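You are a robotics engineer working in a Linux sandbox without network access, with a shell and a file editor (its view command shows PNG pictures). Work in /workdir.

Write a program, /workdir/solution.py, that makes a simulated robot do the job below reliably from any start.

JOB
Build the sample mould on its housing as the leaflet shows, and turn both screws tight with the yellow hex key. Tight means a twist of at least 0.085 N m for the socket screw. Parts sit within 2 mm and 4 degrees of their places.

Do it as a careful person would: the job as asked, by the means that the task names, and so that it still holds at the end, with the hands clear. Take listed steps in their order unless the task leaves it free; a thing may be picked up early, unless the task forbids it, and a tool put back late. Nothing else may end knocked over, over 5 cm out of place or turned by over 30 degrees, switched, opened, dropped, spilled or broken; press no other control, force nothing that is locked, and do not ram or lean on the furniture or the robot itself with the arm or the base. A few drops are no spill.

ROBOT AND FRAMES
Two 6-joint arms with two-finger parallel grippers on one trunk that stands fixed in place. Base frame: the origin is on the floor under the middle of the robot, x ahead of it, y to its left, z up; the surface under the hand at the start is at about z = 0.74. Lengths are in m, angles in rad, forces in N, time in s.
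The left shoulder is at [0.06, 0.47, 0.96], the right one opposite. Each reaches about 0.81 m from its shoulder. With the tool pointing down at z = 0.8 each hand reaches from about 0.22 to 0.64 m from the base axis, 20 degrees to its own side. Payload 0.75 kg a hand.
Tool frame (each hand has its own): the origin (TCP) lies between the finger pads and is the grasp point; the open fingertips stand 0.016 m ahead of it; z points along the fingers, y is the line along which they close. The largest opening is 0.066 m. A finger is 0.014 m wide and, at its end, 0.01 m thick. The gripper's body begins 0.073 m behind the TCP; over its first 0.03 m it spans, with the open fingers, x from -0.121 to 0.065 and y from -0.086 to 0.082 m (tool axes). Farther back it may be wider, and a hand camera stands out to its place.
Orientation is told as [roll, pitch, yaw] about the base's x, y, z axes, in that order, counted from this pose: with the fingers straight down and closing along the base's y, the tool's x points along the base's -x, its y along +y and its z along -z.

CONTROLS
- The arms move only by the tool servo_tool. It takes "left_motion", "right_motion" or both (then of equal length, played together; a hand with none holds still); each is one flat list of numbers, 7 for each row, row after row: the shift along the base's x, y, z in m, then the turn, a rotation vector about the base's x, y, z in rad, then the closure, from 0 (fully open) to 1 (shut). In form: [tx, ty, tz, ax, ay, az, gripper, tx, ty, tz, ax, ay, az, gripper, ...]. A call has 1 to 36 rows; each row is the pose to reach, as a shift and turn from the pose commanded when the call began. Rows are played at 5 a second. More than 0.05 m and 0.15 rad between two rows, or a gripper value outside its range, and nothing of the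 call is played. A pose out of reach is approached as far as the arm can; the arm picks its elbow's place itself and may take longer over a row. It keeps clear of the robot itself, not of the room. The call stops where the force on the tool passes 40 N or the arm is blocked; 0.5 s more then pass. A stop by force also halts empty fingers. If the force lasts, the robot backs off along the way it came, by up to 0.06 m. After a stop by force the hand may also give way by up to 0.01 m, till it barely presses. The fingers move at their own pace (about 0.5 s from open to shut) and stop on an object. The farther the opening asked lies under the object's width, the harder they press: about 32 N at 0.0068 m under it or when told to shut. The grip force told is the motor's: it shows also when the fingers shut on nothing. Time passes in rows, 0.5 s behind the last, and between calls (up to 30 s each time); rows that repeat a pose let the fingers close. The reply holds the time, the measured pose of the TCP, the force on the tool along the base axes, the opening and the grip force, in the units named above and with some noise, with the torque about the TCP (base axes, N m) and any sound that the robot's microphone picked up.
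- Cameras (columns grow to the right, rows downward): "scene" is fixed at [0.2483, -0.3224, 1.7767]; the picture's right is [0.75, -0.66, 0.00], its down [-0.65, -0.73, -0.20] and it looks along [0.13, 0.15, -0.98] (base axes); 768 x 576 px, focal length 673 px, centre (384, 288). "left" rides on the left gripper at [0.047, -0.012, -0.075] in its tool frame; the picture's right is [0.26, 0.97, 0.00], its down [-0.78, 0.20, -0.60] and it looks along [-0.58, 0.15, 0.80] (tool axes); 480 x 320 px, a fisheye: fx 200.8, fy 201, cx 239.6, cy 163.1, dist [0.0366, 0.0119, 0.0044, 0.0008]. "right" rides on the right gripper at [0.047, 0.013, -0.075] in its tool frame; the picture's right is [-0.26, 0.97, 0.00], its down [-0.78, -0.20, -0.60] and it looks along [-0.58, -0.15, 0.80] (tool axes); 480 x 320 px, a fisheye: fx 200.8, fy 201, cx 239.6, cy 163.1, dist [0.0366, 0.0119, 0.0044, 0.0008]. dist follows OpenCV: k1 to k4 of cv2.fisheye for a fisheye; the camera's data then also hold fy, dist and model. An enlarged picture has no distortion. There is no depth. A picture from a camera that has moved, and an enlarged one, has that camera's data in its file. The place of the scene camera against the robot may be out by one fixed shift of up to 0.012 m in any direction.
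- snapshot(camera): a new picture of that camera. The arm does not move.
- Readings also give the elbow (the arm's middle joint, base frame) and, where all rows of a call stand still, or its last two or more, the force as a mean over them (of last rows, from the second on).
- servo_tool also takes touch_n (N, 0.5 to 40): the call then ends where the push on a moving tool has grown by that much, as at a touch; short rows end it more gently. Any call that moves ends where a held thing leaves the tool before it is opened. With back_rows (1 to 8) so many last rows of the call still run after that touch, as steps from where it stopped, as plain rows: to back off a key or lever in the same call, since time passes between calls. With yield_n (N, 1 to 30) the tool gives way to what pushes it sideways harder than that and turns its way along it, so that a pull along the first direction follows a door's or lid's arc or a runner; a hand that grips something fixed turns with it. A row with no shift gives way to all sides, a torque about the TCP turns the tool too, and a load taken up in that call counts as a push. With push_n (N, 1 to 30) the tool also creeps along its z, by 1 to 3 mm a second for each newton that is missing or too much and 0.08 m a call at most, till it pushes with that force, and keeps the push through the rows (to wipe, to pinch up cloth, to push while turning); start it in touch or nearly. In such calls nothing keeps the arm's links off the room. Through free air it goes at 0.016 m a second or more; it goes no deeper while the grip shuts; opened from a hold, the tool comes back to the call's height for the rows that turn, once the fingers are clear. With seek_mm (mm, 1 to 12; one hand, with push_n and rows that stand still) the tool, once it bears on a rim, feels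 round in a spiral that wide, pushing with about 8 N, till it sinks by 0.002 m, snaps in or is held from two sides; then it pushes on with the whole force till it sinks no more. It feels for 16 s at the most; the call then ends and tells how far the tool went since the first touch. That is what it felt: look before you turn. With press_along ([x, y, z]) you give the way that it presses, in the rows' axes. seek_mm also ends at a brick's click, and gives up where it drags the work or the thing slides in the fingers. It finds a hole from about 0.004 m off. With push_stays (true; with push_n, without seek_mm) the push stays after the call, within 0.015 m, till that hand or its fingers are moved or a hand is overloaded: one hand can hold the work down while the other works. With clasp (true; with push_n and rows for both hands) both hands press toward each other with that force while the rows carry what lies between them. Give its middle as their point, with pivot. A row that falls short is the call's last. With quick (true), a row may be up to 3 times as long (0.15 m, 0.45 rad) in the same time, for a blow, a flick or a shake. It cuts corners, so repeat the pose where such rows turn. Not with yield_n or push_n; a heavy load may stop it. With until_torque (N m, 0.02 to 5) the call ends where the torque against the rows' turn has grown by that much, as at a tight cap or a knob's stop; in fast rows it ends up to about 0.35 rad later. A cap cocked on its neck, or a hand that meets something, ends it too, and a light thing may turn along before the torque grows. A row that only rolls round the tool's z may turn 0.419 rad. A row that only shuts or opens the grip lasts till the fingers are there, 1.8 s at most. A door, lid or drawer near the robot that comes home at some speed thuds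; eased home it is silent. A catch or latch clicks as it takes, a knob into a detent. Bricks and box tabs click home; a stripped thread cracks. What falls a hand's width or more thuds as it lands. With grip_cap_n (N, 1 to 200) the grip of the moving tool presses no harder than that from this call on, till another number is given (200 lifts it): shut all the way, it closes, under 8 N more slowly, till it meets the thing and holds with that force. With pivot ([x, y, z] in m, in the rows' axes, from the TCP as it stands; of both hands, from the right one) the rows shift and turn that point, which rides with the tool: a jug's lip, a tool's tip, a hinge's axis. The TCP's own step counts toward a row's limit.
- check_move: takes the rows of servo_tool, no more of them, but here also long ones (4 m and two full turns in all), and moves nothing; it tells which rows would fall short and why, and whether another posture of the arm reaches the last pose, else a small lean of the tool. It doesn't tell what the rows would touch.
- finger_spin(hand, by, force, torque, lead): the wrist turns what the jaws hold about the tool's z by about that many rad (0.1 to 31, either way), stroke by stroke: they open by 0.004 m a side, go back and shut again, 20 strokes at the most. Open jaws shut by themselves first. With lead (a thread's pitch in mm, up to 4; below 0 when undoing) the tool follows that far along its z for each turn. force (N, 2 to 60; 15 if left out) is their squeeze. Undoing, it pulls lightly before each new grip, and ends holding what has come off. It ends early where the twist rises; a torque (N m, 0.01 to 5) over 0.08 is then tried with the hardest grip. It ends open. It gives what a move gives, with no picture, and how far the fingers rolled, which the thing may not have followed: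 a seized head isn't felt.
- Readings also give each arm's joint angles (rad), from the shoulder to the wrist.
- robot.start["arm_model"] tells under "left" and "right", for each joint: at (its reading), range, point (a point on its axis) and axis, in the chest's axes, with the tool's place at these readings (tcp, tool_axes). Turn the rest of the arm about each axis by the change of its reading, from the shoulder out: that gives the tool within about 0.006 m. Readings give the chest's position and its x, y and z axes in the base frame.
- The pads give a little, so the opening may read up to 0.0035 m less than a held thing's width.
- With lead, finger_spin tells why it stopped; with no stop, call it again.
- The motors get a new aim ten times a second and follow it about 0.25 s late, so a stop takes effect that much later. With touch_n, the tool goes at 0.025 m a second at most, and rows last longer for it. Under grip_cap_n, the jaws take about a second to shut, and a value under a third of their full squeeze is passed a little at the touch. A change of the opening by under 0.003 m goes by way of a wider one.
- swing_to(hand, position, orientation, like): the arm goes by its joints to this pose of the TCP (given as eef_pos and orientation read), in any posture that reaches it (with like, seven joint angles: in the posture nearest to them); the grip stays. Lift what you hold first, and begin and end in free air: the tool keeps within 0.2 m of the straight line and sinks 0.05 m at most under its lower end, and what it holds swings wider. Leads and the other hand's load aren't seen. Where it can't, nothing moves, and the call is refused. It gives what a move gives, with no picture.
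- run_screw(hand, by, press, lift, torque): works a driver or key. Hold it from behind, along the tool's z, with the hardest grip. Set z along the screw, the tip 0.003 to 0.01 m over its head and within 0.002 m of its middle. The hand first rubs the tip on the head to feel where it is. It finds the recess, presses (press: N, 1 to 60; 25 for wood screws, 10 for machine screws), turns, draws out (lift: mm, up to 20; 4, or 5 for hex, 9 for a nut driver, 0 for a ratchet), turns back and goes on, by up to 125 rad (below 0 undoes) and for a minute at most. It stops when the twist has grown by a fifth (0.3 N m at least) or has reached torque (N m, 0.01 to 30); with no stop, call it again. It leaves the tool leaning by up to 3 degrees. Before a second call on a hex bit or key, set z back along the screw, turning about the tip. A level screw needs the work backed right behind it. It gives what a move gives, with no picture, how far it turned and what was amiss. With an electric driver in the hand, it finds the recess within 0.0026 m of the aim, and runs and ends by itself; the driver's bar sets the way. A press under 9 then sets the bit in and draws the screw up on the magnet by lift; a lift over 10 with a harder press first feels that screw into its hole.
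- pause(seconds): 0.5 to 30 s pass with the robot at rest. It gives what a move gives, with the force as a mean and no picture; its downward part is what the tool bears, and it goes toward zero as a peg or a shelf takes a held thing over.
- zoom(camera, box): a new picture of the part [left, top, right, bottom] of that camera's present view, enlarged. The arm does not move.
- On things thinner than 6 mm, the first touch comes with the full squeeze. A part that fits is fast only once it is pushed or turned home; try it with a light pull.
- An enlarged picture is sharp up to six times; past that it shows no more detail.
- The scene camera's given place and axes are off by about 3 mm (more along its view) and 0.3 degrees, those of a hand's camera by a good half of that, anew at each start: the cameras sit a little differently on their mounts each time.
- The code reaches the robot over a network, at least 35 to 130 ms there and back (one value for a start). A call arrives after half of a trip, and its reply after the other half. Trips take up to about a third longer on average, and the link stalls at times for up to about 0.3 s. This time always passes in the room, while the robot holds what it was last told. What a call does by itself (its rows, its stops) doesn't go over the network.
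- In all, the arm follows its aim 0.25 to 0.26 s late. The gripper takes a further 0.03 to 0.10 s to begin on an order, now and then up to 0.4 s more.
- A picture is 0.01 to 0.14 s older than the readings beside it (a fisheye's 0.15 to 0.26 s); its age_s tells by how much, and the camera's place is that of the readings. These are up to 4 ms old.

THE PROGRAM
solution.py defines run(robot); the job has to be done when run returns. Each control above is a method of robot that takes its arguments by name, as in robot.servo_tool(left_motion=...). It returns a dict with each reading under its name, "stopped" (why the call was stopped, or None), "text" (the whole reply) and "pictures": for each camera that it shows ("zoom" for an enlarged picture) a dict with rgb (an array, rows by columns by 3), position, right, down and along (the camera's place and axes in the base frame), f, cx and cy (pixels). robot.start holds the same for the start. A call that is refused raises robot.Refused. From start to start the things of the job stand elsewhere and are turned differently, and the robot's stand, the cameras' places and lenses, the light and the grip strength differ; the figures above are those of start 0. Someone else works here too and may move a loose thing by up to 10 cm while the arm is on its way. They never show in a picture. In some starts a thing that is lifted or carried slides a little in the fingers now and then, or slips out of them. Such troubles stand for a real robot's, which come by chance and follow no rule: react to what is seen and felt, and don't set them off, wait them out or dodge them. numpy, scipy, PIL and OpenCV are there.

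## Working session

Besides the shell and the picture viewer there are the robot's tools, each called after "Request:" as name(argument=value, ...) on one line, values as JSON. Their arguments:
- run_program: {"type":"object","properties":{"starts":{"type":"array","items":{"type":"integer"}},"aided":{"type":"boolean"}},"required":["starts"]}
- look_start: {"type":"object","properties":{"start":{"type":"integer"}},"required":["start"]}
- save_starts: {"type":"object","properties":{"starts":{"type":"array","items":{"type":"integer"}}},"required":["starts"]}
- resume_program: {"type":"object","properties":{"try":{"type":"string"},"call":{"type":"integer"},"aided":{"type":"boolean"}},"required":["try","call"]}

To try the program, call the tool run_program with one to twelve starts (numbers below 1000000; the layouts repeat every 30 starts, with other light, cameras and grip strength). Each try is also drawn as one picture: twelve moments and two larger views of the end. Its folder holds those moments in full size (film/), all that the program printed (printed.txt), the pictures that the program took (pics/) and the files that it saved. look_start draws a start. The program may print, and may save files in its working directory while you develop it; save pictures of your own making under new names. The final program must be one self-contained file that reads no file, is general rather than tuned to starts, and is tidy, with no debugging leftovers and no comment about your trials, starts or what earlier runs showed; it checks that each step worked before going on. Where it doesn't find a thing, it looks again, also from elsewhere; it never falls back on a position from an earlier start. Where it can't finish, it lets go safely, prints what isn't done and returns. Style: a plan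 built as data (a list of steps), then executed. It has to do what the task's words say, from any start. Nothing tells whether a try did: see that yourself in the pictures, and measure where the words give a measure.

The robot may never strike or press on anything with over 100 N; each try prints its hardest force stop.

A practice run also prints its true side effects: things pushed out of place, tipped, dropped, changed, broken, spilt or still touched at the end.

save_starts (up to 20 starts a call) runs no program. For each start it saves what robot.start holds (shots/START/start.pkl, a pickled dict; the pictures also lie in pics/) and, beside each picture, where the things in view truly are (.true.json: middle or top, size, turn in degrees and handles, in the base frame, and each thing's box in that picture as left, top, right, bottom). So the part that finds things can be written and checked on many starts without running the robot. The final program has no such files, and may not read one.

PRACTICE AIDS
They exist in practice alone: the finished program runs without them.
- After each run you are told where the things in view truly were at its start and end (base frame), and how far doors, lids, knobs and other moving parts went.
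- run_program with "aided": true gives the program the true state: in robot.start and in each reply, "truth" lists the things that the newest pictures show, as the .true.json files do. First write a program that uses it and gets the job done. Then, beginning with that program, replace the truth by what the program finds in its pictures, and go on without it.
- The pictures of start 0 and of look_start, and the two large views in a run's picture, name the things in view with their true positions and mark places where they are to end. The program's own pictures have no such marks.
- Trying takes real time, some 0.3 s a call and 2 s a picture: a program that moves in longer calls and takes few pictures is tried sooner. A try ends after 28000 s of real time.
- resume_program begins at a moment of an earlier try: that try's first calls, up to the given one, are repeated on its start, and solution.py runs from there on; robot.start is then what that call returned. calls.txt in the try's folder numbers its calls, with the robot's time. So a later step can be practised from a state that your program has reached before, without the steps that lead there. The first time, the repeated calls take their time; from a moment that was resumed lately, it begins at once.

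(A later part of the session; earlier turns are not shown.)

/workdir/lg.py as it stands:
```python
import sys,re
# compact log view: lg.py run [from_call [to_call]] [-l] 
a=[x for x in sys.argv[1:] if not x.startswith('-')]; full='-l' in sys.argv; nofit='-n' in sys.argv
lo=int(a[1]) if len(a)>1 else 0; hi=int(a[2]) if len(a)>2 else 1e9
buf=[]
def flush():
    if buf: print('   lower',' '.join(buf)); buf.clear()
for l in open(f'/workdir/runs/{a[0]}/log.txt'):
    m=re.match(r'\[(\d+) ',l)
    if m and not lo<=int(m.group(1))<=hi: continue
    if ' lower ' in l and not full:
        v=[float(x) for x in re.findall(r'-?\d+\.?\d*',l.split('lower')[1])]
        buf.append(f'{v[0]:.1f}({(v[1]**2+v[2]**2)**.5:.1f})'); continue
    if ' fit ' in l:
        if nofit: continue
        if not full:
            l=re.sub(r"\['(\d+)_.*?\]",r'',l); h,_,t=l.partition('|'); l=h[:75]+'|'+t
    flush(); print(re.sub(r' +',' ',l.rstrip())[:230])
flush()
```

```bash
cd /workdir && cat src/k_build.py src/g_survey.py
```

```text
# ---------------------------------------------------------------- building

# A part's place in the housing's axes, and the heights of its foot at which it meets something on its way; in mm.
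Seat = namedtuple('Seat', 'kind x z gates within')
SEATED = spread_of((0.4, 0.4, 0.15), (0.3, 0.3, 0.6))
DROPPED_IN = spread_of((0.6, 0.6, 1.2), (1.2, 1.2, 0.8))


def place_of(seat, above=0):
    return pose(np.array([seat.x, 0, seat.z + above]) * MM)


class Builder(Handler):
    """Sets parts into the mould."""

    seat = None

    def seat_stations(self, seat, thing):
        """Where a part may be let go: in its place or, well down on the guide posts, a little above it."""
        obstacles = self.obstacles([thing], 0)
        return [Station(self.arms, seat.kind, self.housing.world @ place_of(seat, drop), obstacles,
                        (seat.gates[0] - seat.z - drop + 14) * MM, (7, 4), 0.35 * drop, weight=2, lifted=False)
                for drop in (0, 8, 16, 26) if drop == 0 or seat.z + drop < seat.gates[-1] - 20]

    def fetch(self, seat):
        """Take up a part for this seat, by way of the table if need be; return it and its last hop."""
        for _ in range(7):
            things = [thing for thing in self.loose() if thing.kind == seat.kind]
            if not things:
                raise Trouble(f'no {seat.kind} is to be seen')
            chains = [(thing, self.chain_to(thing, self.seat_stations(seat, thing)))
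                      for thing in things if not self.burdens(thing)]
            chains = [(thing, chain) for thing, chain in chains if chain]
            if not chains:
                self.make_way(things[0])
                continue
            thing, chain = min(chains, key=lambda option: option[1][0].cost)
            self.pick(thing, chain[0])
            if len(chain) == 1:
                return thing, chain[0]
            self.put(thing, chain[0])
        raise Trouble(f'the {seat.kind} does not come within reach')

    def base_of(self, seat):
        return self.all_of('key stand')[0] if seat.kind == 'key' else self.housing

    def post_helper(self, arm, marks, poses):
        """Let the other hand look on, out of the way of these poses."""
        postures = [arm.q] + [q for q in map(arm.joints_for, poses) if q is not None]
        T = self.vantage(arm.other, marks, [body for q in postures for body in arm.bodies(q, loaded=False)])
        if T is not None and T is not arm.other.T:
            rows = self.free_route(arm.other, arm.other.joints_for(T))
            if rows is not None:
                self.go(arm.other, rows)

    def watch(self, arm, things, points, sure):
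        """Measure things with every camera that sees these points."""
        arm.other.rest()
        views = [self.hand_view(arm, points)]
        if in_sight(self.scene.world[:3, 3], points, [], self.screens()).mean() > 0.3:
            views.append(self.scene_view(points))
        if np.abs(arm.other.fisheye(points).mean(0) / arm.other.lens[2] - 0.5).max() < 0.35:
            views.append(self.hand_view(arm.other, points))
        if arm.held:
            self.check_hold(arm.held, views)
        if not self.study(views, things, sure):
            raise Trouble(f'the {sure[0].kind} is not seen where it should be')

    def watch_seat(self, arm, thing, seat):
        base = self.base_of(seat)
        around = box_corners((seat.x - 35, seat.x + 35), (-27, 27), (seat.gates[0] - 15, seat.gates[0] + 5))
        points = np.vstack([thing.corners, carry(base.world, around * MM)])
        self.watch(arm, [t for t in self.things if t is thing or base in t.lineage()], points, [thing])

    def mount(self, seat):
        self.seat = seat
        thing = next((t for t in self.all_of(seat.kind) if t.parent is self.housing and abs(t.T[0, 3] / MM - seat.x) < 8), None)
        if thing:
            hop = self.revisit(thing, seat)
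        else:
            thing, hop = self.fetch(seat)
            twin = inv(hop.give.station.T) @ hop.give.T @ inv(hop.take.T) @ hop.take.station.T
            insertion = Insertion(self, hop, seat, place_of(seat) @ twin)
            insertion.approach()
            insertion.run()
        for _ in range(3):
            if self.seated(hop.arm, thing, seat):
                return
            hop = hop._replace(take=hop.give)
            self.take_hold(thing, hop)
            insertion = Insertion(self, hop, seat, place_of(seat))
            hop.arm.glide(insertion.aim(insertion.height + 2), free=False)
            insertion.run()
        raise Trouble(f'the {seat.kind} does not come to rest in its place')

    def revisit(self, thing, seat):
        """Bring the hands back to a seat, one of them ready to take the part in it."""
        hop = min((station.best() for station in self.seat_stations(seat, thing)), key=lambda option: option[0])[1]
        if hop is None:
            raise Trouble(f'no hand reaches the place of the {seat.kind}')
        self.open_hand(hop.arm, hop.take.opening)
        self.travel(hop.arm, shifted(hop.take.tool, UP * hop.take.station.lift))
        self.post_helper(hop.arm, thing.corners, [hop.take.tool])
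        return hop

    def seated(self, arm, thing, seat):
        """Look whether a part that was let go lies in its place."""
        try:
            self.watch_seat(arm, thing, seat)
        except Trouble:
            self.forget(thing)
            raise
        step = gap(place_of(seat), thing.T)
        log('seated', seat.kind, mmdeg(step))
        if step[2] > 1.6 * MM or norm(step[3:5]) > (8 if seat.kind == 'screw' else 3) * DEG:
            return False
        thing.T = shifted(place_of(seat), step[:3] * [1, 1, 0])
        self.belief.enter(thing, SEATED)
        return True

    def look_into_seat(self):
        """A part that was lost over the mould may have fallen into its place."""
        seat = self.seat
        if seat and seat.kind in self.missing() and norm((self.letdowns[-1][1] - self.housing.middle)[:2]) < 0.08:
            thing = self.add(seat.kind, place_of(seat), DROPPED_IN)
            thing.parent = self.housing
            try:
                self.watch_seat(self.revisit(thing, seat).arm, thing, seat)
            except Trouble:
                self.things.remove(thing)


class Insertion:
    """Lowers a held thing to its goal, which is told in the axes of the housing or of the key's stand.

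    From the height of free fall down it is guided on all sides, and may be let go if the hand gets no lower.
    """

    def __init__(self, cell, hop, seat, goal):
        self.cell, self.hop, self.arm, self.thing, self.seat, self.goal = cell, hop, hop.arm, hop.arm.held, seat, goal
        self.foot = carry(inv(goal), np.array([seat.x, 0, seat.z]) * MM)
        self.base, self.aside = cell.base_of(seat), np.zeros(2)
        drop = (inv(self.base.world) @ hop.give.station.T)[2, 3] / MM - seat.z
        self.floor = seat.z + (drop + 2 if drop > 4 else 0)
        self.free_fall = min(self.floor + 12, seat.gates[-1] - 4)

    def aim(self, height):
        T = shifted(self.goal, np.r_[self.aside, height - self.seat.z] * MM)
        return self.base.world @ T @ inv(self.thing.T)

    @property
    def height(self):
        return carry(inv(self.base.world) @ self.thing.world, self.foot)[2] / MM

    def measure(self):
        cell, arm = self.cell, self.arm
        cell.watch_seat(arm, self.thing, self.seat)
        room = cell.obstacles().room([(arm.shape, self.aim(self.free_fall))], 0)
        log('  room', round(room / MM, 1))
        if self.seat.kind != 'key' and (room < -1.5 * MM or cell.has_slid(arm, self.hop, 0.012, 20 * DEG)):
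            raise Trouble(f'the {self.thing.kind} has slid in the fingers')

    def lower(self):
        """Go down, slowly and only when well aimed at each gate, till the part stops; is it home?"""
        arm, seat, point, stalls = self.arm, self.seat, carry(self.thing.T, self.foot), 0
        for count in range(50):
            height = self.height
            gates = [gate for gate in seat.gates if gate < height + 2]
            ahead = height - max(gates + [self.floor])
            astray = norm(arm.miss(self.aim(height), point)[:2]) / MM - seat.within - 0.02 * count
            log('  lower', round(height, 1), mmdeg(arm.miss(self.aim(height), point)), arm.wrench[:3], stalls)
            if height < self.floor - 0.3 or stalls > (3 if height < self.floor + 1.5 else 4):
                break
            step = min(2.5, ahead + 1 - 1.5 * astray) if gates and ahead > 0.5 and not stalls else 2.5 + 1.5 * stalls
            if ahead > 7 and not stalls:
                arm.step_to(arm.joints_for(self.aim(height - min(ahead - 4, 9))), free=False)
            else:
                dither = 0.8 * MM * heading(2.4 * count) * (stalls > 0 and height > self.floor + 2)
                arm.creep(shifted(self.aim(height - step), dither), point)
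            stalls = stalls + 1 if step > (2 if ahead > 1 else 1) and height - self.height < 0.3 else 0
        return self.height < self.floor + 2.8

    def approach(self):
        arm, seat = self.arm, self.seat
        self.cell.travel(arm, self.aim(seat.gates[0] + 14))
        corners = SHAPES[seat.kind].corners
        half = np.abs(corners[corners[:, 2] < 0.03, :2]).max(0) / MM + 2
        marks = box_corners(seat.x + half[0] * np.array([-1, 0, 1]), (-half[1], half[1]), (seat.gates[0] + 2,))
        self.cell.post_helper(arm, carry(self.base.world, marks * MM), [self.aim(self.floor)])
        self.measure()
        arm.glide(self.aim(seat.gates[0] + 3.5), 0.006)

    def feel_way_in(self):
        for attempt in range(12):
            self.measure()
            with suppress(Stopped):
                if self.lower():
                    return
            log(' STUCK', self.height)
            if attempt and self.height < self.free_fall:
                return
            self.aside = 0.45 * np.sqrt(attempt) * heading(2.4 * attempt)[:2]
            self.arm.glide(self.aim(self.height + 3.5), free=False)
        raise Trouble(f'the {self.thing.kind} does not go in')

    def run(self):
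        """Set the thing in and let go; after trouble, draw it back out."""
        try:
            self.feel_way_in()
        except Trouble:
            if not self.arm.emptied and self.height < self.seat.gates[0] + 5:
                self.arm.glide(self.aim(self.seat.gates[0] + 10), 0.008, free=False)
            raise
        if self.seat.kind == 'key':
            self.cell.release(self.arm, self.hop, self.base, self.goal, IN_STAND)
        else:
            self.cell.release(self.arm, self.hop, self.base, place_of(self.seat), DROPPED_IN)


# ---------------------------------------------------------------- keeping track of the things

FOUND = 0.68
BENCH = np.array([[-0.272, 0.32], [-0.52, 0.52]])
IN_STAND = spread_of((1, 1, 0.3), (1.5, 1.5, 2))


class Surveyor(Cell):
    """Finds the things, at first and whenever one has gone astray."""

    def __init__(self, robot):
        super().__init__(robot)
        self.letdowns, self.scanned, self.stocked = [], None, False

    @property
    def area(self):
        if not self.all_of('housing'):
            return (0.3, 1.0), (-0.5, 0.45)
        return self.housing.middle[:2, None] + BENCH

    def on_table(self, points):
        """Are these points over the bench that the housing is bolted to?"""
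        offsets = (points - self.housing.middle)[:, :2]
        return ((offsets > BENCH[:, 0] + 0.018) & (offsets < BENCH[:, 1] - 0.018)).all()

    def missing(self):
        return [kind for kind, sort in SORTS.items() for _ in range(sort.count - len(self.all_of(kind)))]

    def forget(self, thing):
        self.things.remove(thing)
        self.letdowns.append((thing.kind, thing.middle))

    def scan(self):
        """The scene camera's whole view, pieced together from enlarged pictures."""
        whole = self.robot.snapshot(camera='scene')['pictures']['scene']
        rgb = cv2.resize(np.asarray(whole['rgb'])[..., :3], None, fx=4, fy=4, interpolation=cv2.INTER_CUBIC)
        height, width = np.array(rgb.shape[:2]) // 4
        for row, column in product(range(4), repeat=2):
            box = [int(v) // 4 for v in (column * width, row * height, (column + 1) * width, (row + 1) * height)]
            tile = np.asarray(self.robot.zoom(camera='scene', box=box)['pictures']['zoom']['rgb'])[..., :3]
            tile = cv2.resize(tile, (int(width), int(height)))
            part = rgb[row * height:(row + 1) * height, column * width:(column + 1) * width]
            part[:] = np.clip(tile * np.median((part[::8, ::8] + 1.0) / (tile[::8, ::8] + 1.0)), 0, 255)
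        picture = dict(rgb=rgb, f=4 * whole['f'], cx=4 * whole['cx'], cy=4 * whole['cy'])
        return View(picture, self.scene, self.screens() + [(PLATFORM, np.eye(4))])

    def enrol(self, kind, T):
        tipped = tilt_of(T) > 0.1 or kind in ('pin', 'key')
        spread = spread_of((20, 20, 0.05 + 0.5 * tipped), (0.05 + 2 * tipped, 0.05 + 2 * tipped, 4), T[:3, :3].T)
        gap_below = carry(T, SHAPES[kind].corners)[:, 2].min() - TABLE
        thing = self.add(kind, shifted(T, -UP * gap_below * (abs(gap_below) < 3 * MM)), spread)
        if kind == 'key' and tilt_of(T) < 0.2 and self.all_of('key stand'):
            thing.parent = self.all_of('key stand')[0]
            thing.T = flat(UP * 4 * MM, yaw_of(inv(thing.parent.world) @ T))
            self.belief.enter(thing, IN_STAND)
        return thing

    def seek(self, view, area=None):
        """Search a view for the things that are missing. Places that have let a close look down count less."""
        search, found = Search(view, self.area if area is None else area), []
        for kind in self.missing():
            search.area = self.area if area is None else area
            options = [(worth - sum(0.25 for other, at in self.letdowns if other == kind and area is None
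                                    and norm(at - carry(T, SHAPES[kind].middle)) < 0.006), T)
                       for worth, T in search.find(kind, self.things)]
            worth, T = max(options + [(0, None)], key=lambda option: option[0])
            log('seek', kind, np.round(sorted([o[0] for o in options])[::-1][:3], 2), None if T is None else (np.round(T[:3, 3], 3), round(yaw_of(T) / DEG), round(tilt_of(T) / DEG)))
            if worth > FOUND:
                found.append(self.enrol(kind, T))
        if found:
            self.belief.absorb(self.belief.fit([search.coarse], self.sights(), self.things).fine((4, 3)))
        return found

    def check_loose(self, view):
        """Forget the things that this view should show and doesn't."""
        for thing in [t for t in self.things if t.kind == 'leaflet' or t.parent is None and not t.fixed]:
            fit = self.belief.fit([view.around(thing.corners, 30)], [thing], self.things).run()
            fit.undo()
            if fit.seen.get(thing, 0) > 60 and fit.quality() < 0.4:
                self.things.remove(thing)

    def survey(self):
        for arm in self.arms:
            self.park(arm)
        self.scanned = self.scan()
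        self.check_loose(self.scanned)
        self.seek(self.scanned)
        if not self.all_of('housing'):
            self.look_round()

    def unseen(self, points):
        view = self.scanned
        return ~(view.inside(view.project(points)[0], 40) & view.clear(points, self.things))

    def look_at(self, point):
        """Search the table round a point with a hand's camera, from high enough to miss unknown things."""
        marks = point + box_corners((-0.08, 0, 0.08), (-0.08, 0, 0.08), (0,))
        arm = min(self.arms, key=lambda arm: norm(arm.chain.shoulder - point))
        self.park(arm.other)
        T = self.vantage(arm, marks, [], TABLE + 0.1)
        if T is not None:
            self.travel(arm, T)
            view = self.hand_view(arm, np.vstack([marks, marks + UP * 0.05]), 15)
            self.study([view], self.sights())
            self.seek(view, np.clip(point[:2, None] + np.array([-0.11, 0.11]), *np.transpose(self.area)[..., None]))

    def look_round(self):
        """Look for what is still missing: where it was last thought to be, then where the scene camera can't see."""
        (x0, x1), (y0, y1) = self.area
        points = box_corners(np.linspace(x0 + 0.07, x1 - 0.2, 3), np.linspace(y0 + 0.08, y1 - 0.08, 7), (TABLE,))
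        around = box_corners(np.linspace(-0.07, 0.07, 5), np.linspace(-0.07, 0.07, 5), (0.01,))
        lost = [at * [1, 1, 0] + UP * TABLE for kind, at in self.letdowns[::-1] if kind in self.missing()]
        for point in lost[:2] + sorted(points, key=lambda point: -self.unseen(point + around).mean()):
            if self.missing():
                self.look_at(point)

    def take_stock(self):
        """Make sure that every thing is known."""
        self.stocked = True
        if self.missing():
            self.look_round()
        if self.missing():
            raise Trouble('not to be seen: ' + ', '.join(self.missing()))
```

```bash
cd /workdir && cat src/y_dev.py; for s in 31 35 36 37 38 39 41 47; do echo $s $(wc -l < runs/029_start$s/calls.txt) $(tail -n 1 runs/029_start$s/calls.txt | cut -c1-60); done
```

```text
import pickle, time, os, sys, traceback
LOGF = open('log.txt', 'w')
CALLS = [0]
NOW = [0.0]
def mmdeg(g): return np.round(np.r_[g[:3] / MM, g[3:] / DEG], 2)
np.set_printoptions(precision=4, suppress=True, linewidth=200)
def log(*a):
    print(f'[{CALLS[0]} {NOW[0]:.0f}s]', *a, file=LOGF, flush=True)
class Spy:
    def __init__(s, robot):
        s.r = robot; s.start = robot.start; s.Refused = robot.Refused; s.truth = robot.start.get('truth')
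    def __getattr__(s, n):
        f = getattr(s.r, n)
        def g(**k):
            r = f(**k); CALLS[0] += 1; NOW[0] = r.get('time') or NOW[0]; s.last = r
            if r.get('truth'): s.truth = r['truth']
            if r.get('stopped'): log('STOPPED', n, r['stopped'])
            for line in r.get('text', '').split('\n'):
                if any(w in line for w in ('sound', 'heard', 'short', 'reach')): log('NOTE', line[:200])
            return r
        return g
def overlay(view, things, blockers=()):
    im = np.ascontiguousarray(view.rgb.astype(np.uint8))
    for t in things:
        tr = Trace(view, t, list(dict.fromkeys(list(things) + list(blockers))), [], 5)
        for p in tr.pixels: cv2.circle(im, tuple(np.round(p * 16).astype(int).tolist()), 10, (255, 0, 255), -1, cv2.LINE_AA, 4)
    return im
os.makedirs('ov', exist_ok=True)
_zoom = Cell.zoom
def zoom(s, camera, *a):
    v = _zoom(s, camera, *a); v.tag = f'{CALLS[0]:04d}_{camera[0]}'; v.shown = []
    return v
Cell.zoom = zoom
_run = Fit.run
def frun(s, *a, **k):
    t0 = time.process_time(); _run(s, *a, **k)
    if all(hasattr(v, 'tag') for v in s.views) and not QUIET[0]:
        off = s.offset().reshape(-1, 6)
        log('fit', [v.tag for v in s.views], f'Q={s.quality():.2f} cpu={time.process_time() - t0:.1f}',
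            ' '.join(f"{getattr(t, 'kind', '?')[:7]}:{s.quality([t]):.2f}/{s.seen.get(t, 0)}" for t in s.things if s.seen.get(t, 0)),
            '|', ' '.join(f"{getattr(n, 'kind', getattr(n, 'side', 'cam'))[:7]}{np.round(mmdeg(o), 1).tolist()}" for n, o in zip(s.free, off) if np.abs(mmdeg(o)).max() > 0.5))
        for v in s.views:
            v.shown = list(dict.fromkeys(v.shown + s.things))
            cv2.imwrite(f'ov/{v.tag}.jpg', overlay(v, v.shown, s.blockers)[..., ::-1], [1, 88])
    return s
QUIET = [False]
Fit.run = frun
NAMES = {'ejector plate': 'ejector plate', 'retainer plate': 'retainer plate', 'core plate': 'core plate', 'core insert': 'insert',
         'cavity plate': 'cavity plate', 'sprue bush': 'bush', 'ejector pin': 'pin', 'return spring': 'spring', 'socket screw': 'screw'}
def from_truth(cell, tr=None):
    tr = tr or cell.robot.start['truth']
    pin = max((t['centre'] for t in tr if t['name'] == 'ejector pin'), key=lambda c: c[1]); o = np.array([pin[0], pin[1], TABLE])
    for kind, d in (('housing', (.17, -.205)), ('pin rack', (0, -.055)), ('screw rack', (-.015, -.475)), ('key stand', (.09, -.585))):
        cell.add(kind, flat(o + [*d, 0], -90 * DEG), spread_of((1, 1, .05), (.02, .02, .3)) if kind != 'screw rack' else spread_of((8, 8, .05), (.02, .02, .3)))
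    cell.add('key', flat([0, 0, .004], 0), spread_of((1, 1, .1), (1, 1, 2))).parent = cell.all_of('key stand')[0]
    cell.add('leaflet', flat(o + [.46, -.205, 0], -90 * DEG), spread_of(1, 1)).fixed = True
    for t in tr:
        if t['name'] in NAMES:
            cell.add(NAMES[t['name']], flat([*t['centre'][:2], t['foot_top_z'][0]], t['yaw'] * DEG * (SORTS[NAMES[t['name']]].folds < 12)), spread_of((1, 1, .05), (.1, .1, 1)))
    cell.stocked = True
class _Pk(pickle.Pickler):
    def persistent_id(s, o):
        if isinstance(o, Spy): return ('robot', 0)
        if isinstance(o, type) and globals().get(o.__name__) is o: return ('cls', o.__name__)
        if isinstance(o, Shape):
            for k, v in SHAPES.items():
                if v is o: return ('shape', k)
            return ('none', 0)
        if isinstance(o, View): return ('none', 0)
def checkpoint(cell, name, extra=None):
    with open(f'ck_{name}.pkl', 'wb') as f: _Pk(f).dump((cell, CALLS[0], extra))
    log('CHECKPOINT', name, CALLS[0])
Hop.__new__.__defaults__ = (0, 0)
def restore(path, robot):
    class U(pickle.Unpickler):
        def persistent_load(s, p):
            return {'robot': lambda: robot, 'cls': lambda: globals()[p[1]], 'shape': lambda: SHAPES[p[1]], 'none': lambda: None}[p[0]]()
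    cell, CALLS[0], extra = U(open(path, 'rb')).load()
    for arm in cell.arms: arm.shape = hand_shape(round(arm.width / MM), arm.sign); arm.__dict__.setdefault('mishaps', [])
    cell.__dict__.setdefault('errand', None)
    return cell, extra
def describe(chain):
    if not chain: return 'none'
    def one(s): return f"{np.round(s.T[:2, 3], 2).tolist()} dir{np.round(s.tool[:3, 2], 2).tolist()} op{s.opening / MM:.0f}"
    return ' ; '.join(f"{h.arm.side}{' SLIDE' + str(np.round(h.take.station.slide[:2], 2)) if h.take.station.slide.any() else ''} G{np.round((inv(h.take.T) @ h.take.tool)[:3, 3] / MM).tolist()} {one(h.take)} -> {one(h.give)}" for h in chain)
_chain_to = Handler.chain_to
def chain_to(s, thing, goals):
    t0 = time.process_time(); c = _chain_to(s, thing, goals); log('chain', thing.kind, f'cpu={time.process_time() - t0:.1f}', describe(c)); return c
Handler.chain_to = chain_to
_grip = Arm.grip
def grip(s, *a):
    T = s.T; w = _grip(s, *a); log('grip', s.side, round(a[0] / MM, 1), '->', round(w / MM, 1), mmdeg(gap(T, s.T))); return w
Arm.grip = grip

def refind(cell, kind):
    for arm in cell.arms: cell.park(arm)
    cell.robot.snapshot(camera='scene')
    for t in cell.robot.truth:
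        if NAMES.get(t['name']) == kind and all(norm(x.middle[:2] - t['centre'][:2]) > .004 for x in cell.all_of(kind)):
            x = max((x for x in cell.all_of(kind) if x.parent is None), key=lambda x: min(norm(x.middle[:2] - u['centre'][:2]) for u in cell.robot.truth if NAMES.get(u['name']) == kind))
            x.T = flat([*t['centre'][:2], t['foot_top_z'][0]], t['yaw'] * DEG); cell.belief.enter(x, resting(x.T)); log('refound', kind, t['centre'])
REC = []
_call = Arm.call
def call(s, control, **k):
    q0, t0 = s.q, NOW[0]; r = _call(s, control, **k)
    REC.append(dict(n=CALLS[0], side=s.side, control=control, q0=q0, q=s.q, dt=NOW[0] - t0, wrench=s.wrench, held=getattr(s.held, 'kind', None), stopped=r['stopped'], cmd=s.command))
    return r
Arm.call = call
_check = Arm.check
def check(s, r):
    REC[-1]['cmd'] = s.command; _check(s, r)
Arm.check = check
def dump(): pickle.dump(REC, open('rec.pkl', 'wb'))

def tr(cell,name='socket screw'):
    return [(t['centre'],t['yaw'],t['foot_top_z']) for t in cell.robot.truth or [] if t['name']==name]
def state(s,*a):
    L=inv(s.cell.housing.world)@s.key.world
    log(*a,'tip',np.round(s.tip,2),'yaw',round(s.angle/DEG,1),'lean',np.round(L[:2,2]/DEG,1),'lag',np.round((s.arm.q-s.arm.command)*1e3,1),'w',s.arm.wrench,'width',s.arm.width,'left',round(s.turns_left*360))
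    if a[0]=='measured' and s.cell.robot.truth: log('   truth',tr(s.cell))
Driving.state=state

_carry_out, _main, _print = carry_out, run, print
def print(*a, **k):
    if not k: log('PRINT', *a); a = [' '.join(map(str, a))[:110]]
    _print(*a, **k)
def carry_out(fitter, step):
    log('#####', step.title, f'cpu={time.process_time():.0f}')
    ok = _carry_out(fitter, step); checkpoint(fitter, str([s.title for s in PLAN].index(step.title))); dump(); return ok
def run(robot):
    _main(Spy(robot)); log('END', f'cpu={time.process_time():.0f}'); _print(f'calls {CALLS[0]} time {NOW[0]:.0f} cpu {time.process_time():.0f}')
_scan = Surveyor.scan
def scan(s):
    v = _scan(s); cv2.imwrite(f'ov/{CALLS[0]:04d}_scan.jpg', v.rgb[..., ::-1], [1, 90]); return v
Surveyor.scan = scan
_seek = Surveyor.seek
def seek(s, view, area=None):
    if s.missing() and s.stocked or area is not None:
        checkpoint(s, f'seek{CALLS[0]}', dict(rgb=np.asarray(view.rgb).astype(np.uint8), f=view.f, centre=view.centre, node=view.node, area=area))
    return _seek(s, view, area)
Surveyor.seek = seek
31 443 443 931.4 s servo_tool
35 19 19 13.4 s zoom
36 444 444 973.4 s servo_tool
37 1040 1040 1417.3 s zoom
38 3835 3835 3851.5 s servo_tool
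39 1571 1571 2141.6 s servo_tool
41 2229 2229 2482.2 s servo_tool
47 19 19 13.1 s zoom
```

```bash
cd /workdir && for s in 31 36 37 38 39 41; do echo == $s; grep -n -E "STOPPED|PRINT|SLID|NOTE" runs/029_start$s/log.txt | cut -d: -f2- | cut -c1-190 | head -40; done
```

```text
== 31
[82 170s] STOPPED servo_tool stopped in row 21 (left hand): the held thing left the tool; the commanded pose is now the measured one
[82 170s] PRINT Trouble at "mount the ejector plate": the ejector plate has left the left hand
[175 370s] PRINT Trouble at "mount the ejector plate": not to be seen: ejector plate
[264 558s] PRINT Trouble at "mount the ejector plate": not to be seen: ejector plate
[353 742s] PRINT Trouble at "mount the ejector plate": not to be seen: ejector plate
[442 926s] PRINT Trouble at "mount the ejector plate": not to be seen: ejector plate
[443 931s] PRINT Not done: mount the ejector plate; stand the first ejector pin; stand the second ejector pin; mount the retainer plate; mount the first return spring; mount the second retur
== 36
[65 132s] STOPPED servo_tool stopped in row 7 (left hand): the held thing left the tool; the commanded pose is now the measured one
[65 132s] PRINT Trouble at "mount the ejector plate": the ejector plate has left the left hand
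[161 342s] PRINT Trouble at "mount the ejector plate": not to be seen: ejector plate
[255 554s] PRINT Trouble at "mount the ejector plate": not to be seen: ejector plate
[349 760s] PRINT Trouble at "mount the ejector plate": not to be seen: ejector plate
[443 966s] PRINT Trouble at "mount the ejector plate": not to be seen: ejector plate
[444 973s] PRINT Not done: mount the ejector plate; stand the first ejector pin; stand the second ejector pin; mount the retainer plate; mount the first return spring; mount the second retur
== 37
[750 953s] PRINT Trouble at "set the sprue bush in": the bush is not where it was
[898 1122s] PRINT Trouble at "set the sprue bush in": the bush is not seen where it should be
[995 1343s] PRINT Trouble at "set the sprue bush in": no grip leads the bush to its place
[1022 1398s] PRINT Trouble at "set the sprue bush in": no grip leads the bush to its place
[1040 1415s] PRINT Trouble at "set the sprue bush in": no grip leads the bush to its place
[1040 1415s] PRINT Not done: set the sprue bush in; set the first screw in; set the second screw in; tighten the first screw; tighten the second screw; put the key back; take the hands away
== 38
[285 397s] STOPPED servo_tool stopped in row 12 (right hand): the held thing left the tool; the commanded pose is now the measured one
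[285 397s] PRINT Trouble at "mount the retainer plate": the retainer plate has left the right hand
[1042 1286s] SLID key [-1.26  0.51 -1.49 -0.26 -0.92  0.77] 0.7152719632156884 0.8215036253241147
[1388 1590s] PRINT Trouble at "tighten the first screw": the key has slid in the fingers
[1859 2025s] SLID key [-2.54 -1.89 -2.06  0.91 -1.84  0.85] 0.6968923995794449 0.7675320547861582
[1975 2126s] PRINT Trouble at "tighten the first screw": the screw does not get tight
[2069 2218s] SLID key [ 0.69 -0.28 -4.44  0.79 -0.01  0.18] 0.7200548945643 0.7731090415728236
[2075 2232s] SLID key [ 1.71  0.17  5.48 -0.14  0.94  0.09] 0.7123016956255563 0.8003752828932232
[2587 2687s] PRINT Trouble at "tighten the first screw": the screw does not get tight
[2593 2696s] SLID key [-0.52 -1.07 -0.42  0.45 -0.28  0.74] 0.7137353676565192 0.7796236337117267
[2693 2798s] SLID key [-7.59  0.19 -2.36  0.25 -4.69  0.61] 0.6742361399819985 0.7491328907565087
[3175 3226s] PRINT Trouble at "tighten the first screw": the screw does not get tight
[3774 3784s] PRINT Trouble at "tighten the first screw": the screw does not get tight
[3781 3793s] SLID key [-2.55 -0.68 -0.49  0.27 -1.47  0.67] 0.6648357004731936 0.7315442725104878
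[3835 3852s] PRINT Not done: tighten the first screw; tighten the second screw; put the key back; take the hands away
== 39
[111 198s] STOPPED servo_tool stopped in row 34 (right hand): the held thing left the tool; the commanded pose is now the measured one
[111 198s] PRINT Trouble at "mount the ejector plate": the ejector plate has left the right hand
[332 495s] STOPPED servo_tool stopped in row 8 (right hand): the held thing left the tool; the commanded pose is now the measured one
[332 495s] PRINT Trouble at "mount the retainer plate": the retainer plate has left the right hand
[1003 1186s] SLID key [1.27 0.68 1.51 0.27 0.46 0.31] 0.7174285652467612 0.776061080469838
[1010 1194s] PRINT Trouble at "tighten the first screw": the key is not seen where it should be
[1207 1340s] NOTE heard: thud
[1303 1541s] PRINT Trouble at "tighten the first screw": not to be seen: key
[1392 1742s] PRINT Trouble at "tighten the first screw": not to be seen: key
[1481 1936s] PRINT Trouble at "tighten the first screw": not to be seen: key
[1570 2134s] PRINT Trouble at "tighten the first screw": not to be seen: key
[1571 2142s] PRINT Not done: tighten the first screw; tighten the second screw; put the key back; take the hands away
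== 41
[679 838s] SLID core plate [ 5.2   0.05  4.1  -0.13  0.35 -0.24] 0.6678901915807922 0.8582600891480021
[693 854s] STOPPED swing_to stopped (right hand): the held thing left the tool; the commanded pose is now the measured one
[693 854s] PRINT Trouble at "mount the core plate": the core plate has left the right hand
[825 1044s] SLID cavity plate [-5.88  0.    6.89  0.01 -9.31 -0.1 ] 0.4664461752801191 0.8907123739113586
[1149 1432s] SLID key [ 4.19  0.66  0.47 -0.08 -0.04  0.37] 0.731436941018371 0.7817692048328866
[1159 1449s] SLID key [-4.41  0.38 -4.91 -0.17 -0.33  0.1 ] 0.6994861201912298 0.7520188703303975
[1231 1578s] SLID key [ 3.09  0.6  -1.37 -0.53  0.62 -0.09] 0.6736251048874609 0.7458138978210737
[1231 1578s] PRINT Trouble at "tighten the first screw": the key has slid in the fingers
[1363 1728s] STOPPED servo_tool stopped in row 11 (right hand): the torque grew by the amount asked; the commanded pose is now the measured one
[1373 1742s] PRINT Trouble at "tighten the first screw": the key does not come out of the screw
[1406 1769s] SLID key [ 2.83 -1.05 -3.3   1.02 -0.88  0.01] 0.5013246861373262 0.5772285450476385
[1448 1800s] SLID key [-4.29 -0.73  2.98 -0.09 -2.42 -0.94] 0.6172825427113721 0.6686741595549792
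[1531 1882s] PRINT Trouble at "tighten the first screw": the key is not seen where it should be
[1616 1972s] SLID key [-0.38 -0.03 -2.75  1.05 -1.58  1.24] 0.7042757941454032 0.7980451261630377
[1616 1972s] PRINT Trouble at "tighten the first screw": the key is not seen where it should be
[1628 1982s] SLID key [ 1.52 -0.22  3.26  0.    1.19 -0.22] 0.6151551417910759 0.6758564976309868
[1700 2058s] PRINT Trouble at "tighten the first screw": the key is not seen where it should be
[1704 2070s] SLID key [ 5.89 -0.52  0.5   0.48 -0.   -0.2 ] 0.5782623646448789 0.6542284084724341
[1734 2092s] SLID key [ 0.62 -1.76 -1.36  0.52  0.7  -0.89] 0.6939311172920467 0.7663408445159056
[2229 2482s] PRINT Not done: tighten the first screw; tighten the second screw; put the key back; take the hands away
```

```bash
cd /workdir && grep -l "held thing left" runs/*/log.txt runs/*/printed.txt 2>/dev/null; echo; for d in runs/02[3-9]_*; do echo $d $(wc -l < $d/calls.txt) left=$(grep -c "held thing left" $d/log.txt) slid=$(grep -c SLID $d/log.txt) grips=$(grep -c "\] grip" $d/log.txt); done; cat src/d_models.py
```

```text
runs/029_start31/log.txt
runs/029_start36/log.txt
runs/029_start38/log.txt
runs/029_start39/log.txt
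runs/029_start41/log.txt

runs/023_start3 591 left=0 slid=0 grips=0
runs/024_start3 472 left=0 slid=0 grips=0
runs/025_start3 538 left=0 slid=0 grips=0
runs/026_start10 474 left=0 slid=1 grips=15
runs/026_start13 31 left=0 slid=0 grips=0
runs/026_start14 67 left=0 slid=0 grips=2
runs/026_start2 193 left=0 slid=0 grips=3
runs/027_start132 17 left=0 slid=0 grips=0
runs/027_start134 19 left=0 slid=0 grips=0
runs/027_start163 14 left=0 slid=0 grips=0
runs/027_start195 17 left=0 slid=0 grips=0
runs/027_start226 17 left=0 slid=0 grips=0
runs/027_start258 14 left=0 slid=0 grips=0
runs/027_start30 17 left=0 slid=0 grips=0
runs/027_start34 17 left=0 slid=0 grips=0
runs/027_start67 16 left=0 slid=0 grips=0
runs/027_start92 15 left=0 slid=0 grips=0
runs/027_start98 15 left=0 slid=0 grips=0
runs/028_start34 569 left=0 slid=0 grips=2
runs/028_start63 331 left=0 slid=0 grips=8
runs/028_start92 973 left=0 slid=0 grips=24
runs/028_start98 522 left=0 slid=0 grips=12
runs/029_start31 443 left=1 slid=0 grips=2
runs/029_start35 19 left=0 slid=0 grips=0
runs/029_start36 444 left=1 slid=0 grips=2
runs/029_start37 1040 left=0 slid=0 grips=28
runs/029_start38 3835 left=1 slid=7 grips=40
runs/029_start39 1571 left=2 slid=1 grips=32
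runs/029_start41 2229 left=1 slid=11 grips=40
runs/029_start47 19 left=0 slid=0 grips=0


# ---------------------------------------------------------------- the things of the job, in mm

TABLE = 0.74


def plate_shape(half_length, height, holes):
    shape = Shape().block((-half_length, half_length), (-25, 25), (0, height))
    for x, diameter in holes:
        for side in {x, -x}:
            shape.ring(side, 0, height, diameter)
    return shape


def core_plate_shape():
    shape = Shape().block((-70, 70), (-25, 25), (0, 20), filled=False)
    shape.block((-23.5, 23.5), (-16.5, 16.5), (12, 20), filled=False)
    shape.solid(box_corners((-70, 70), (-25, 25), (0, 12)))
    for side in (-1, 1):
        shape.solid(box_corners((side * 23.5, side * 70), (-25, 25), (0, 20)))
        shape.solid(box_corners((-70, 70), (side * 16.5, side * 25), (0, 20)))
        shape.ring(side * 38, 0, 20, 11).ring(side * 13, 0, 12, 7)
    return shape


def insert_shape():
    shape = Shape().block((-23, 23), (-16, 16), (0, 16))
    for side in (-1, 1):
        shape.rectangle((side * 6, side * 20), (-11, 11), 16).ring(side * 13, 0, 14.5, 7)
    shape.solids = [Solid(box_corners((-23, 23), (-16, 16), (0, 14.4)) * MM)]
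    for side in (-1, 1):
        shape.solid(box_corners((-23, 23), (side * 11, side * 16), (0, 16)))
        shape.solid(box_corners((side * 20, side * 23), (-16, 16), (0, 16)))
    return shape


def bush_shape():
    shape = Shape().rod(0, 0, (0, 11.5), 12).block((-27, 27), (-13, 13), (11.5, 19.2)).rod(0, 0, (19.2, 25.7), 18)
    return shape.ring(18, 0, 19.2, 7.4).ring(-18, 0, 19.2, 7.4)


def key_shape():
    shape = Shape().rod(0, 0, (0, 88), 5.3, rims=(True, False))
    for y in (-7, 7):
        for z in (89, 103):
            shape.outline([(-31, y, z), (31, y, z)], closed=False)
    for x in (-35, 35):
        for y in (-6, 6):
            shape.outline([(x, y, 91), (x, y, 101)], closed=False)
        for z in (90, 102):
            shape.outline([(x, -5, z), (x, 5, z)], closed=False)
    return shape.solid(box_corners((-35, 35), (-7, 7), (89, 103)))


def housing_shape():
    shape = Shape().block((-99.7, 99.7), (-44.6, 44.6), (0, 15.7))
    for side in (-1, 1):
        shape.block((side * 52.3, side * 69.9), (-24.7, 24.7), (15.7, 66))
        shape.rod(side * 38, 0, (15.7, 99.5), 9.8, rims=(True, False))
        shape.rod(side * 38, 0, (99.5, 103.7), 9.8, top=5.5, rims=(False, True))
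        for y in (-36, 36):
            shape.ring(side * 91, y, 18, 4).ring(side * 91, y, 17, 8)
    return shape


def pin_rack_shape():
    shape = Shape().block((-70, 70), (-16, 16), (0, 11.9))
    for x in (16, 58):
        shape.rod(x, 0, (11.9, 23), 8.7)
    return shape.ring(-55, 0, 11.9, 11).ring(-18, 0, 11.9, 11)


def screw_rack_shape():
    shape = Shape().block((-85, 85), (-16, 16), (0, 19.9))
    return shape.ring(-45, 0, 19.9, 13).ring(20, 0, 19.9, 7).ring(65, 0, 19.9, 7)


def leaflet_shape():
    def on_page(across, up):
        return across, -97 + 0.5 * up, 1 + 0.866 * up

    shape = Shape(20).outline([on_page(-208.5, 3), on_page(208.5, 3), on_page(208.5, 302), on_page(-208.5, 302)])
    for across in (-199.5, -100, 0, 100, 199.5):
        shape.outline([on_page(across, 10), on_page(across, 271)], closed=False)
    for up in (10, 97, 184, 271):
        shape.outline([on_page(-199.5, up), on_page(199.5, up)], closed=False)
    return shape.solid([corner for x in (-210, 210) for corner in (on_page(x, 0), on_page(x, 305), (x, 97, 0))])


SHAPES = {
    'ejector plate': plate_shape(50, 10, [(38, 11), (13, 11)]),
    'retainer plate': plate_shape(50, 10, [(38, 11), (13, 7)]),
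    'core plate': core_plate_shape(),
    'cavity plate': plate_shape(70, 20, [(38, 11), (18, 6.5), (0, 13)]),
    'insert': insert_shape(),
    'bush': bush_shape(),
    'pin': Shape().rod(0, 0, (0, 5), 10).rod(0, 0, (5, 70.3), 6, rims=(True, False)).ring(0, 0, 71, 4.6),
    'spring': Shape().rod(0, 0, (0, 29), 19.6).ring(0, 0, 29, 11.7).ring(0, 0, 0, 11.7),
    'screw': Shape().rod(0, 0, (0, 14), 5.8, rims=(True, False)).rod(0, 0, (14, 19.7), 10).ring(0, 0, 20, 6.3),
    'key': key_shape(),
    'housing': housing_shape(),
    'pin rack': pin_rack_shape(),
    'screw rack': screw_rack_shape(),
    'leaflet': leaflet_shape(),
    'key stand': Shape().block((-18, 18), (-18, 18), (0, 45)).ring(0, 0, 45, 7.4),
}

WEIGHTS = {'core plate': 3.3, 'cavity plate': 3.3, 'ejector plate': 1.2, 'retainer plate': 1.2, 'insert': 0.6}

FINGER_SECTIONS = [(15, -2, 8.5, 0, 2.5), (-35, -22, 26, 4, 24), (-52, -25, 31, 5, 27), (-73, -22, 27, 6, 27)]
FINGER_EDGES = [[(7.5, -0.17, 15), (-0.9, -0.17, 15)], [(-2.5, 0.15, 12.2), (-15.7, 3.84, -20)],
                [(8.4, 4, 13), (13.05, 13.56, -10)]]
PAD = ((-7, 7), (0, 10), (-73, 16))
HAND_BLOCKS = [((-20, 24), (-82, 82), (-105, -73)), ((-38, 32), (-82, 82), (-112, -90)),
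               ((-40, 20), (-22, 22), (-140, -100)), ((-121, -62), (-26, 26), (-142, -93)),
               ((-70, -35), (-20, 20), (-138, -110)), ((-33, 33), (-33, 33), (-230, -135))]


@lru_cache(None)
def hand_shape(opening, camera_side, padded=True):
    """The gripper at this opening. The fingers fill more room than the pictures show."""
    shape = Shape(5)
    for side in (-1, 1):
        shape.solid([(x, side * (opening / 2 + y), z) for z, back, front, inner, outer in FINGER_SECTIONS
                     for x in (back, front) for y in (inner, outer)])
        if padded:
            shape.solid((box_corners(*PAD) + [0, opening / 2, 0]) * [1, side, 1])
    for block in HAND_BLOCKS:
        shape.solid(box_corners(*block))
    return shape.solid(box_corners((22, 65), (-14 * camera_side - 12, -14 * camera_side + 12), (-95, -71)))


def fingertip_shape(opening):
    shape = Shape()
    for side, edge in product((-1, 1), FINGER_EDGES):
        shape.outline((np.array(edge) + [0, opening / 2, 0]) * [1, side, 1], closed=False)
    return shape


PLATFORM = Shape(30).solid(box_corners((-300, 193), (-610, 610), (700, 846)))
LINK_SHAPE = Shape(30).solid(box_corners((-45, 45), (-45, 45), (-20, 300)))
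```

```bash
cd /workdir && for a in "31 60 83" "36 50 66" "39 90 112" "39 310 333" "38 265 286"; do set -- $a; echo == $1; python3 lg.py 029_start$1 $2 $3 -n | grep -v seek; grep -E "^($(($3-1))|$(($3-2))|$(($3-3))|$(($3-4))) " runs/029_start$1/calls.txt; done
```

```text
== 31
[61 137s] CHECKPOINT 3 61
[61 137s] ##### mount the ejector plate cpu=98
[61 137s] chain ejector plate cpu=1.5 left G[-4.0, -0.0, 20.0] [0.34, 0.31] dir[-0.34, -0.37, -0.87] op64 -> [0.32, -0.15] dir[0.25, -0.43, -0.87] op64 ; right G[-16.0, 0.0, 20.0] [0.32, -0.15] dir[-0.25, 0.43, -0.87] op64 -> [0.5
[76 161s] grip left 41.0 -> 49.2 [ 0.29 -0.51 0.19 -0.04 0.04 0.23]
[82 170s] STOPPED servo_tool stopped in row 21 (left hand): the held thing left the tool; the commanded pose is now the measured one
[82 170s] PRINT Trouble at "mount the ejector plate": the ejector plate has left the left hand
79 163.5 s swing_to
80 164.3 s swing_to
81 164.3 s zoom
82 169.9 s servo_tool
== 36
[57 112s] grip left 41.0 -> 50.2 [ 0.55 -0.53 0.72 -0.16 -0.14 0.11]
[65 132s] STOPPED servo_tool stopped in row 7 (left hand): the held thing left the tool; the commanded pose is now the measured one
[65 132s] PRINT Trouble at "mount the ejector plate": the ejector plate has left the left hand
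62 115.5 s zoom
63 121.9 s servo_tool
64 130.0 s servo_tool
65 131.8 s servo_tool
== 39
[105 186s] grip right 41.0 -> 49.6 [ 0.69 0.3 -0.1 0.01 -0.11 0.04]
[111 198s] STOPPED servo_tool stopped in row 34 (right hand): the held thing left the tool; the commanded pose is now the measured one
[111 198s] PRINT Trouble at "mount the ejector plate": the ejector plate has left the right hand
108 188.0 s swing_to
109 188.8 s swing_to
110 188.8 s zoom
111 197.5 s servo_tool
== 39
[325 488s] grip right 41.0 -> 49.5 [-0.51 0.29 0.21 0.16 0.13 0.15]
[332 495s] STOPPED servo_tool stopped in row 8 (right hand): the held thing left the tool; the commanded pose is now the measured one
[332 495s] PRINT Trouble at "mount the retainer plate": the retainer plate has left the right hand
329 491.5 s swing_to
330 492.2 s swing_to
331 492.3 s zoom
332 495.2 s servo_tool
== 38
[279 390s] grip right 41.0 -> 49.7 [ 0.1 -0. 0.2 -0.03 -0.04 0.08]
[285 397s] STOPPED servo_tool stopped in row 12 (right hand): the held thing left the tool; the commanded pose is now the measured one
[285 397s] PRINT Trouble at "mount the retainer plate": the retainer plate has left the right hand
282 392.6 s swing_to
283 393.5 s swing_to
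284 393.6 s zoom
285 397.3 s servo_tool
```

```bash
cd /workdir && for s in 38 39 41; do echo == $s; grep "#####" runs/029_start$s/log.txt | cut -c1-80 | paste - - ; ls -l --time-style=full-iso runs/029_start$s/ck_[0-9]*.pkl | awk '{print $7, $9}' | sort | sed 's/\.[0-9]* runs.*ck_/ /' | tr '\n' ' '; echo; awk '{print $4}' runs/029_start$s/calls.txt | sort | uniq -c | tr '\n' ' '; done; nproc
```

```text
== 38
[0 0s] ##### survey the table cpu=1	[19 11s] ##### get to know the left arm cpu=67
[29 64s] ##### get to know the right arm cpu=70	[40 90s] ##### find every part cpu=72
[40 90s] ##### mount the ejector plate cpu=72	[108 170s] ##### stand the first ejector pin cpu=81
[180 266s] ##### stand the second ejector pin cpu=91	[262 361s] ##### mount the retainer plate cpu=104
[385 526s] ##### mount the first return spring cpu=120	[454 614s] ##### mount the second return spring cpu=134
[565 755s] ##### mount the core plate cpu=149	[684 887s] ##### set the core insert in cpu=166
[759 981s] ##### mount the cavity plate cpu=176	[816 1036s] ##### set the sprue bush in cpu=183
[880 1104s] ##### set the first screw in cpu=191	[928 1156s] ##### set the second screw in cpu=197
[988 1231s] ##### tighten the first screw cpu=205	
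16:53:39 0.pkl 16:54:13 1.pkl 16:54:36 2.pkl 16:54:36 3.pkl 16:56:15 4.pkl 16:58:27 5.pkl 17:00:25 6.pkl 17:03:54 7.pkl 17:05:44 8.pkl 17:08:33 9.pkl 17:12:49 10.pkl 17:17:12 11.pkl 17:19:16 12.pkl 17:20:52 13.pkl 17:21:57 14.pkl 17:23:55 15.pkl 20:12:03 16.pkl 
    361 servo_tool       6 snapshot    2950 swing_to     518 zoom == 39
[0 0s] ##### survey the table cpu=1	[19 12s] ##### get to know the left arm cpu=69
[29 63s] ##### get to know the right arm cpu=72	[40 88s] ##### find every part cpu=75
[49 106s] ##### mount the ejector plate cpu=84	[149 257s] ##### stand the first ejector pin cpu=100
[209 339s] ##### stand the second ejector pin cpu=109	[268 421s] ##### mount the retainer plate cpu=119
[426 590s] ##### mount the first return spring cpu=140	[492 654s] ##### mount the second return spring cpu=150
[573 737s] ##### mount the core plate cpu=157	[646 822s] ##### set the core insert in cpu=164
[736 908s] ##### mount the cavity plate cpu=176	[803 972s] ##### set the sprue bush in cpu=184
[867 1044s] ##### set the first screw in cpu=193	[924 1098s] ##### set the second screw in cpu=200
[981 1165s] ##### tighten the first screw cpu=207	
16:53:38 0.pkl 16:54:12 1.pkl 16:54:35 2.pkl 16:54:59 3.pkl 16:57:54 4.pkl 16:59:40 5.pkl 17:01:21 6.pkl 17:05:17 7.pkl 17:06:46 8.pkl 17:08:47 9.pkl 17:10:55 10.pkl 17:16:20 11.pkl 17:18:51 12.pkl 17:20:42 13.pkl 17:22:09 14.pkl 17:24:13 15.pkl 17:45:15 16.pkl 
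    241 servo_tool       7 snapshot     936 swing_to     387 zoom == 41
[0 0s] ##### survey the table cpu=1	[19 12s] ##### get to know the left arm cpu=71
[29 64s] ##### get to know the right arm cpu=74	[40 89s] ##### find every part cpu=76
[40 89s] ##### mount the ejector plate cpu=76	[161 217s] ##### stand the first ejector pin cpu=87
[224 294s] ##### stand the second ejector pin cpu=99	[285 364s] ##### mount the retainer plate cpu=108
[456 560s] ##### mount the first return spring cpu=130	[534 647s] ##### mount the second return spring cpu=142
[609 742s] ##### mount the core plate cpu=154	[732 925s] ##### set the core insert in cpu=174
[798 1002s] ##### mount the cavity plate cpu=183	[881 1091s] ##### set the sprue bush in cpu=192
[945 1164s] ##### set the first screw in cpu=199	[1006 1246s] ##### set the second screw in cpu=212
[1062 1302s] ##### tighten the first screw cpu=219	
16:54:04 0.pkl 16:54:34 1.pkl 16:54:57 2.pkl 16:54:57 3.pkl 16:57:33 4.pkl 16:59:14 5.pkl 17:00:39 6.pkl 17:04:47 7.pkl 17:06:34 8.pkl 17:08:49 9.pkl 17:13:31 10.pkl 17:16:04 11.pkl 17:19:19 12.pkl 17:21:05 13.pkl 17:22:59 14.pkl 17:24:26 15.pkl 17:51:27 16.pkl 
    228 servo_tool       6 snapshot    1576 swing_to     419 zoom 2
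```

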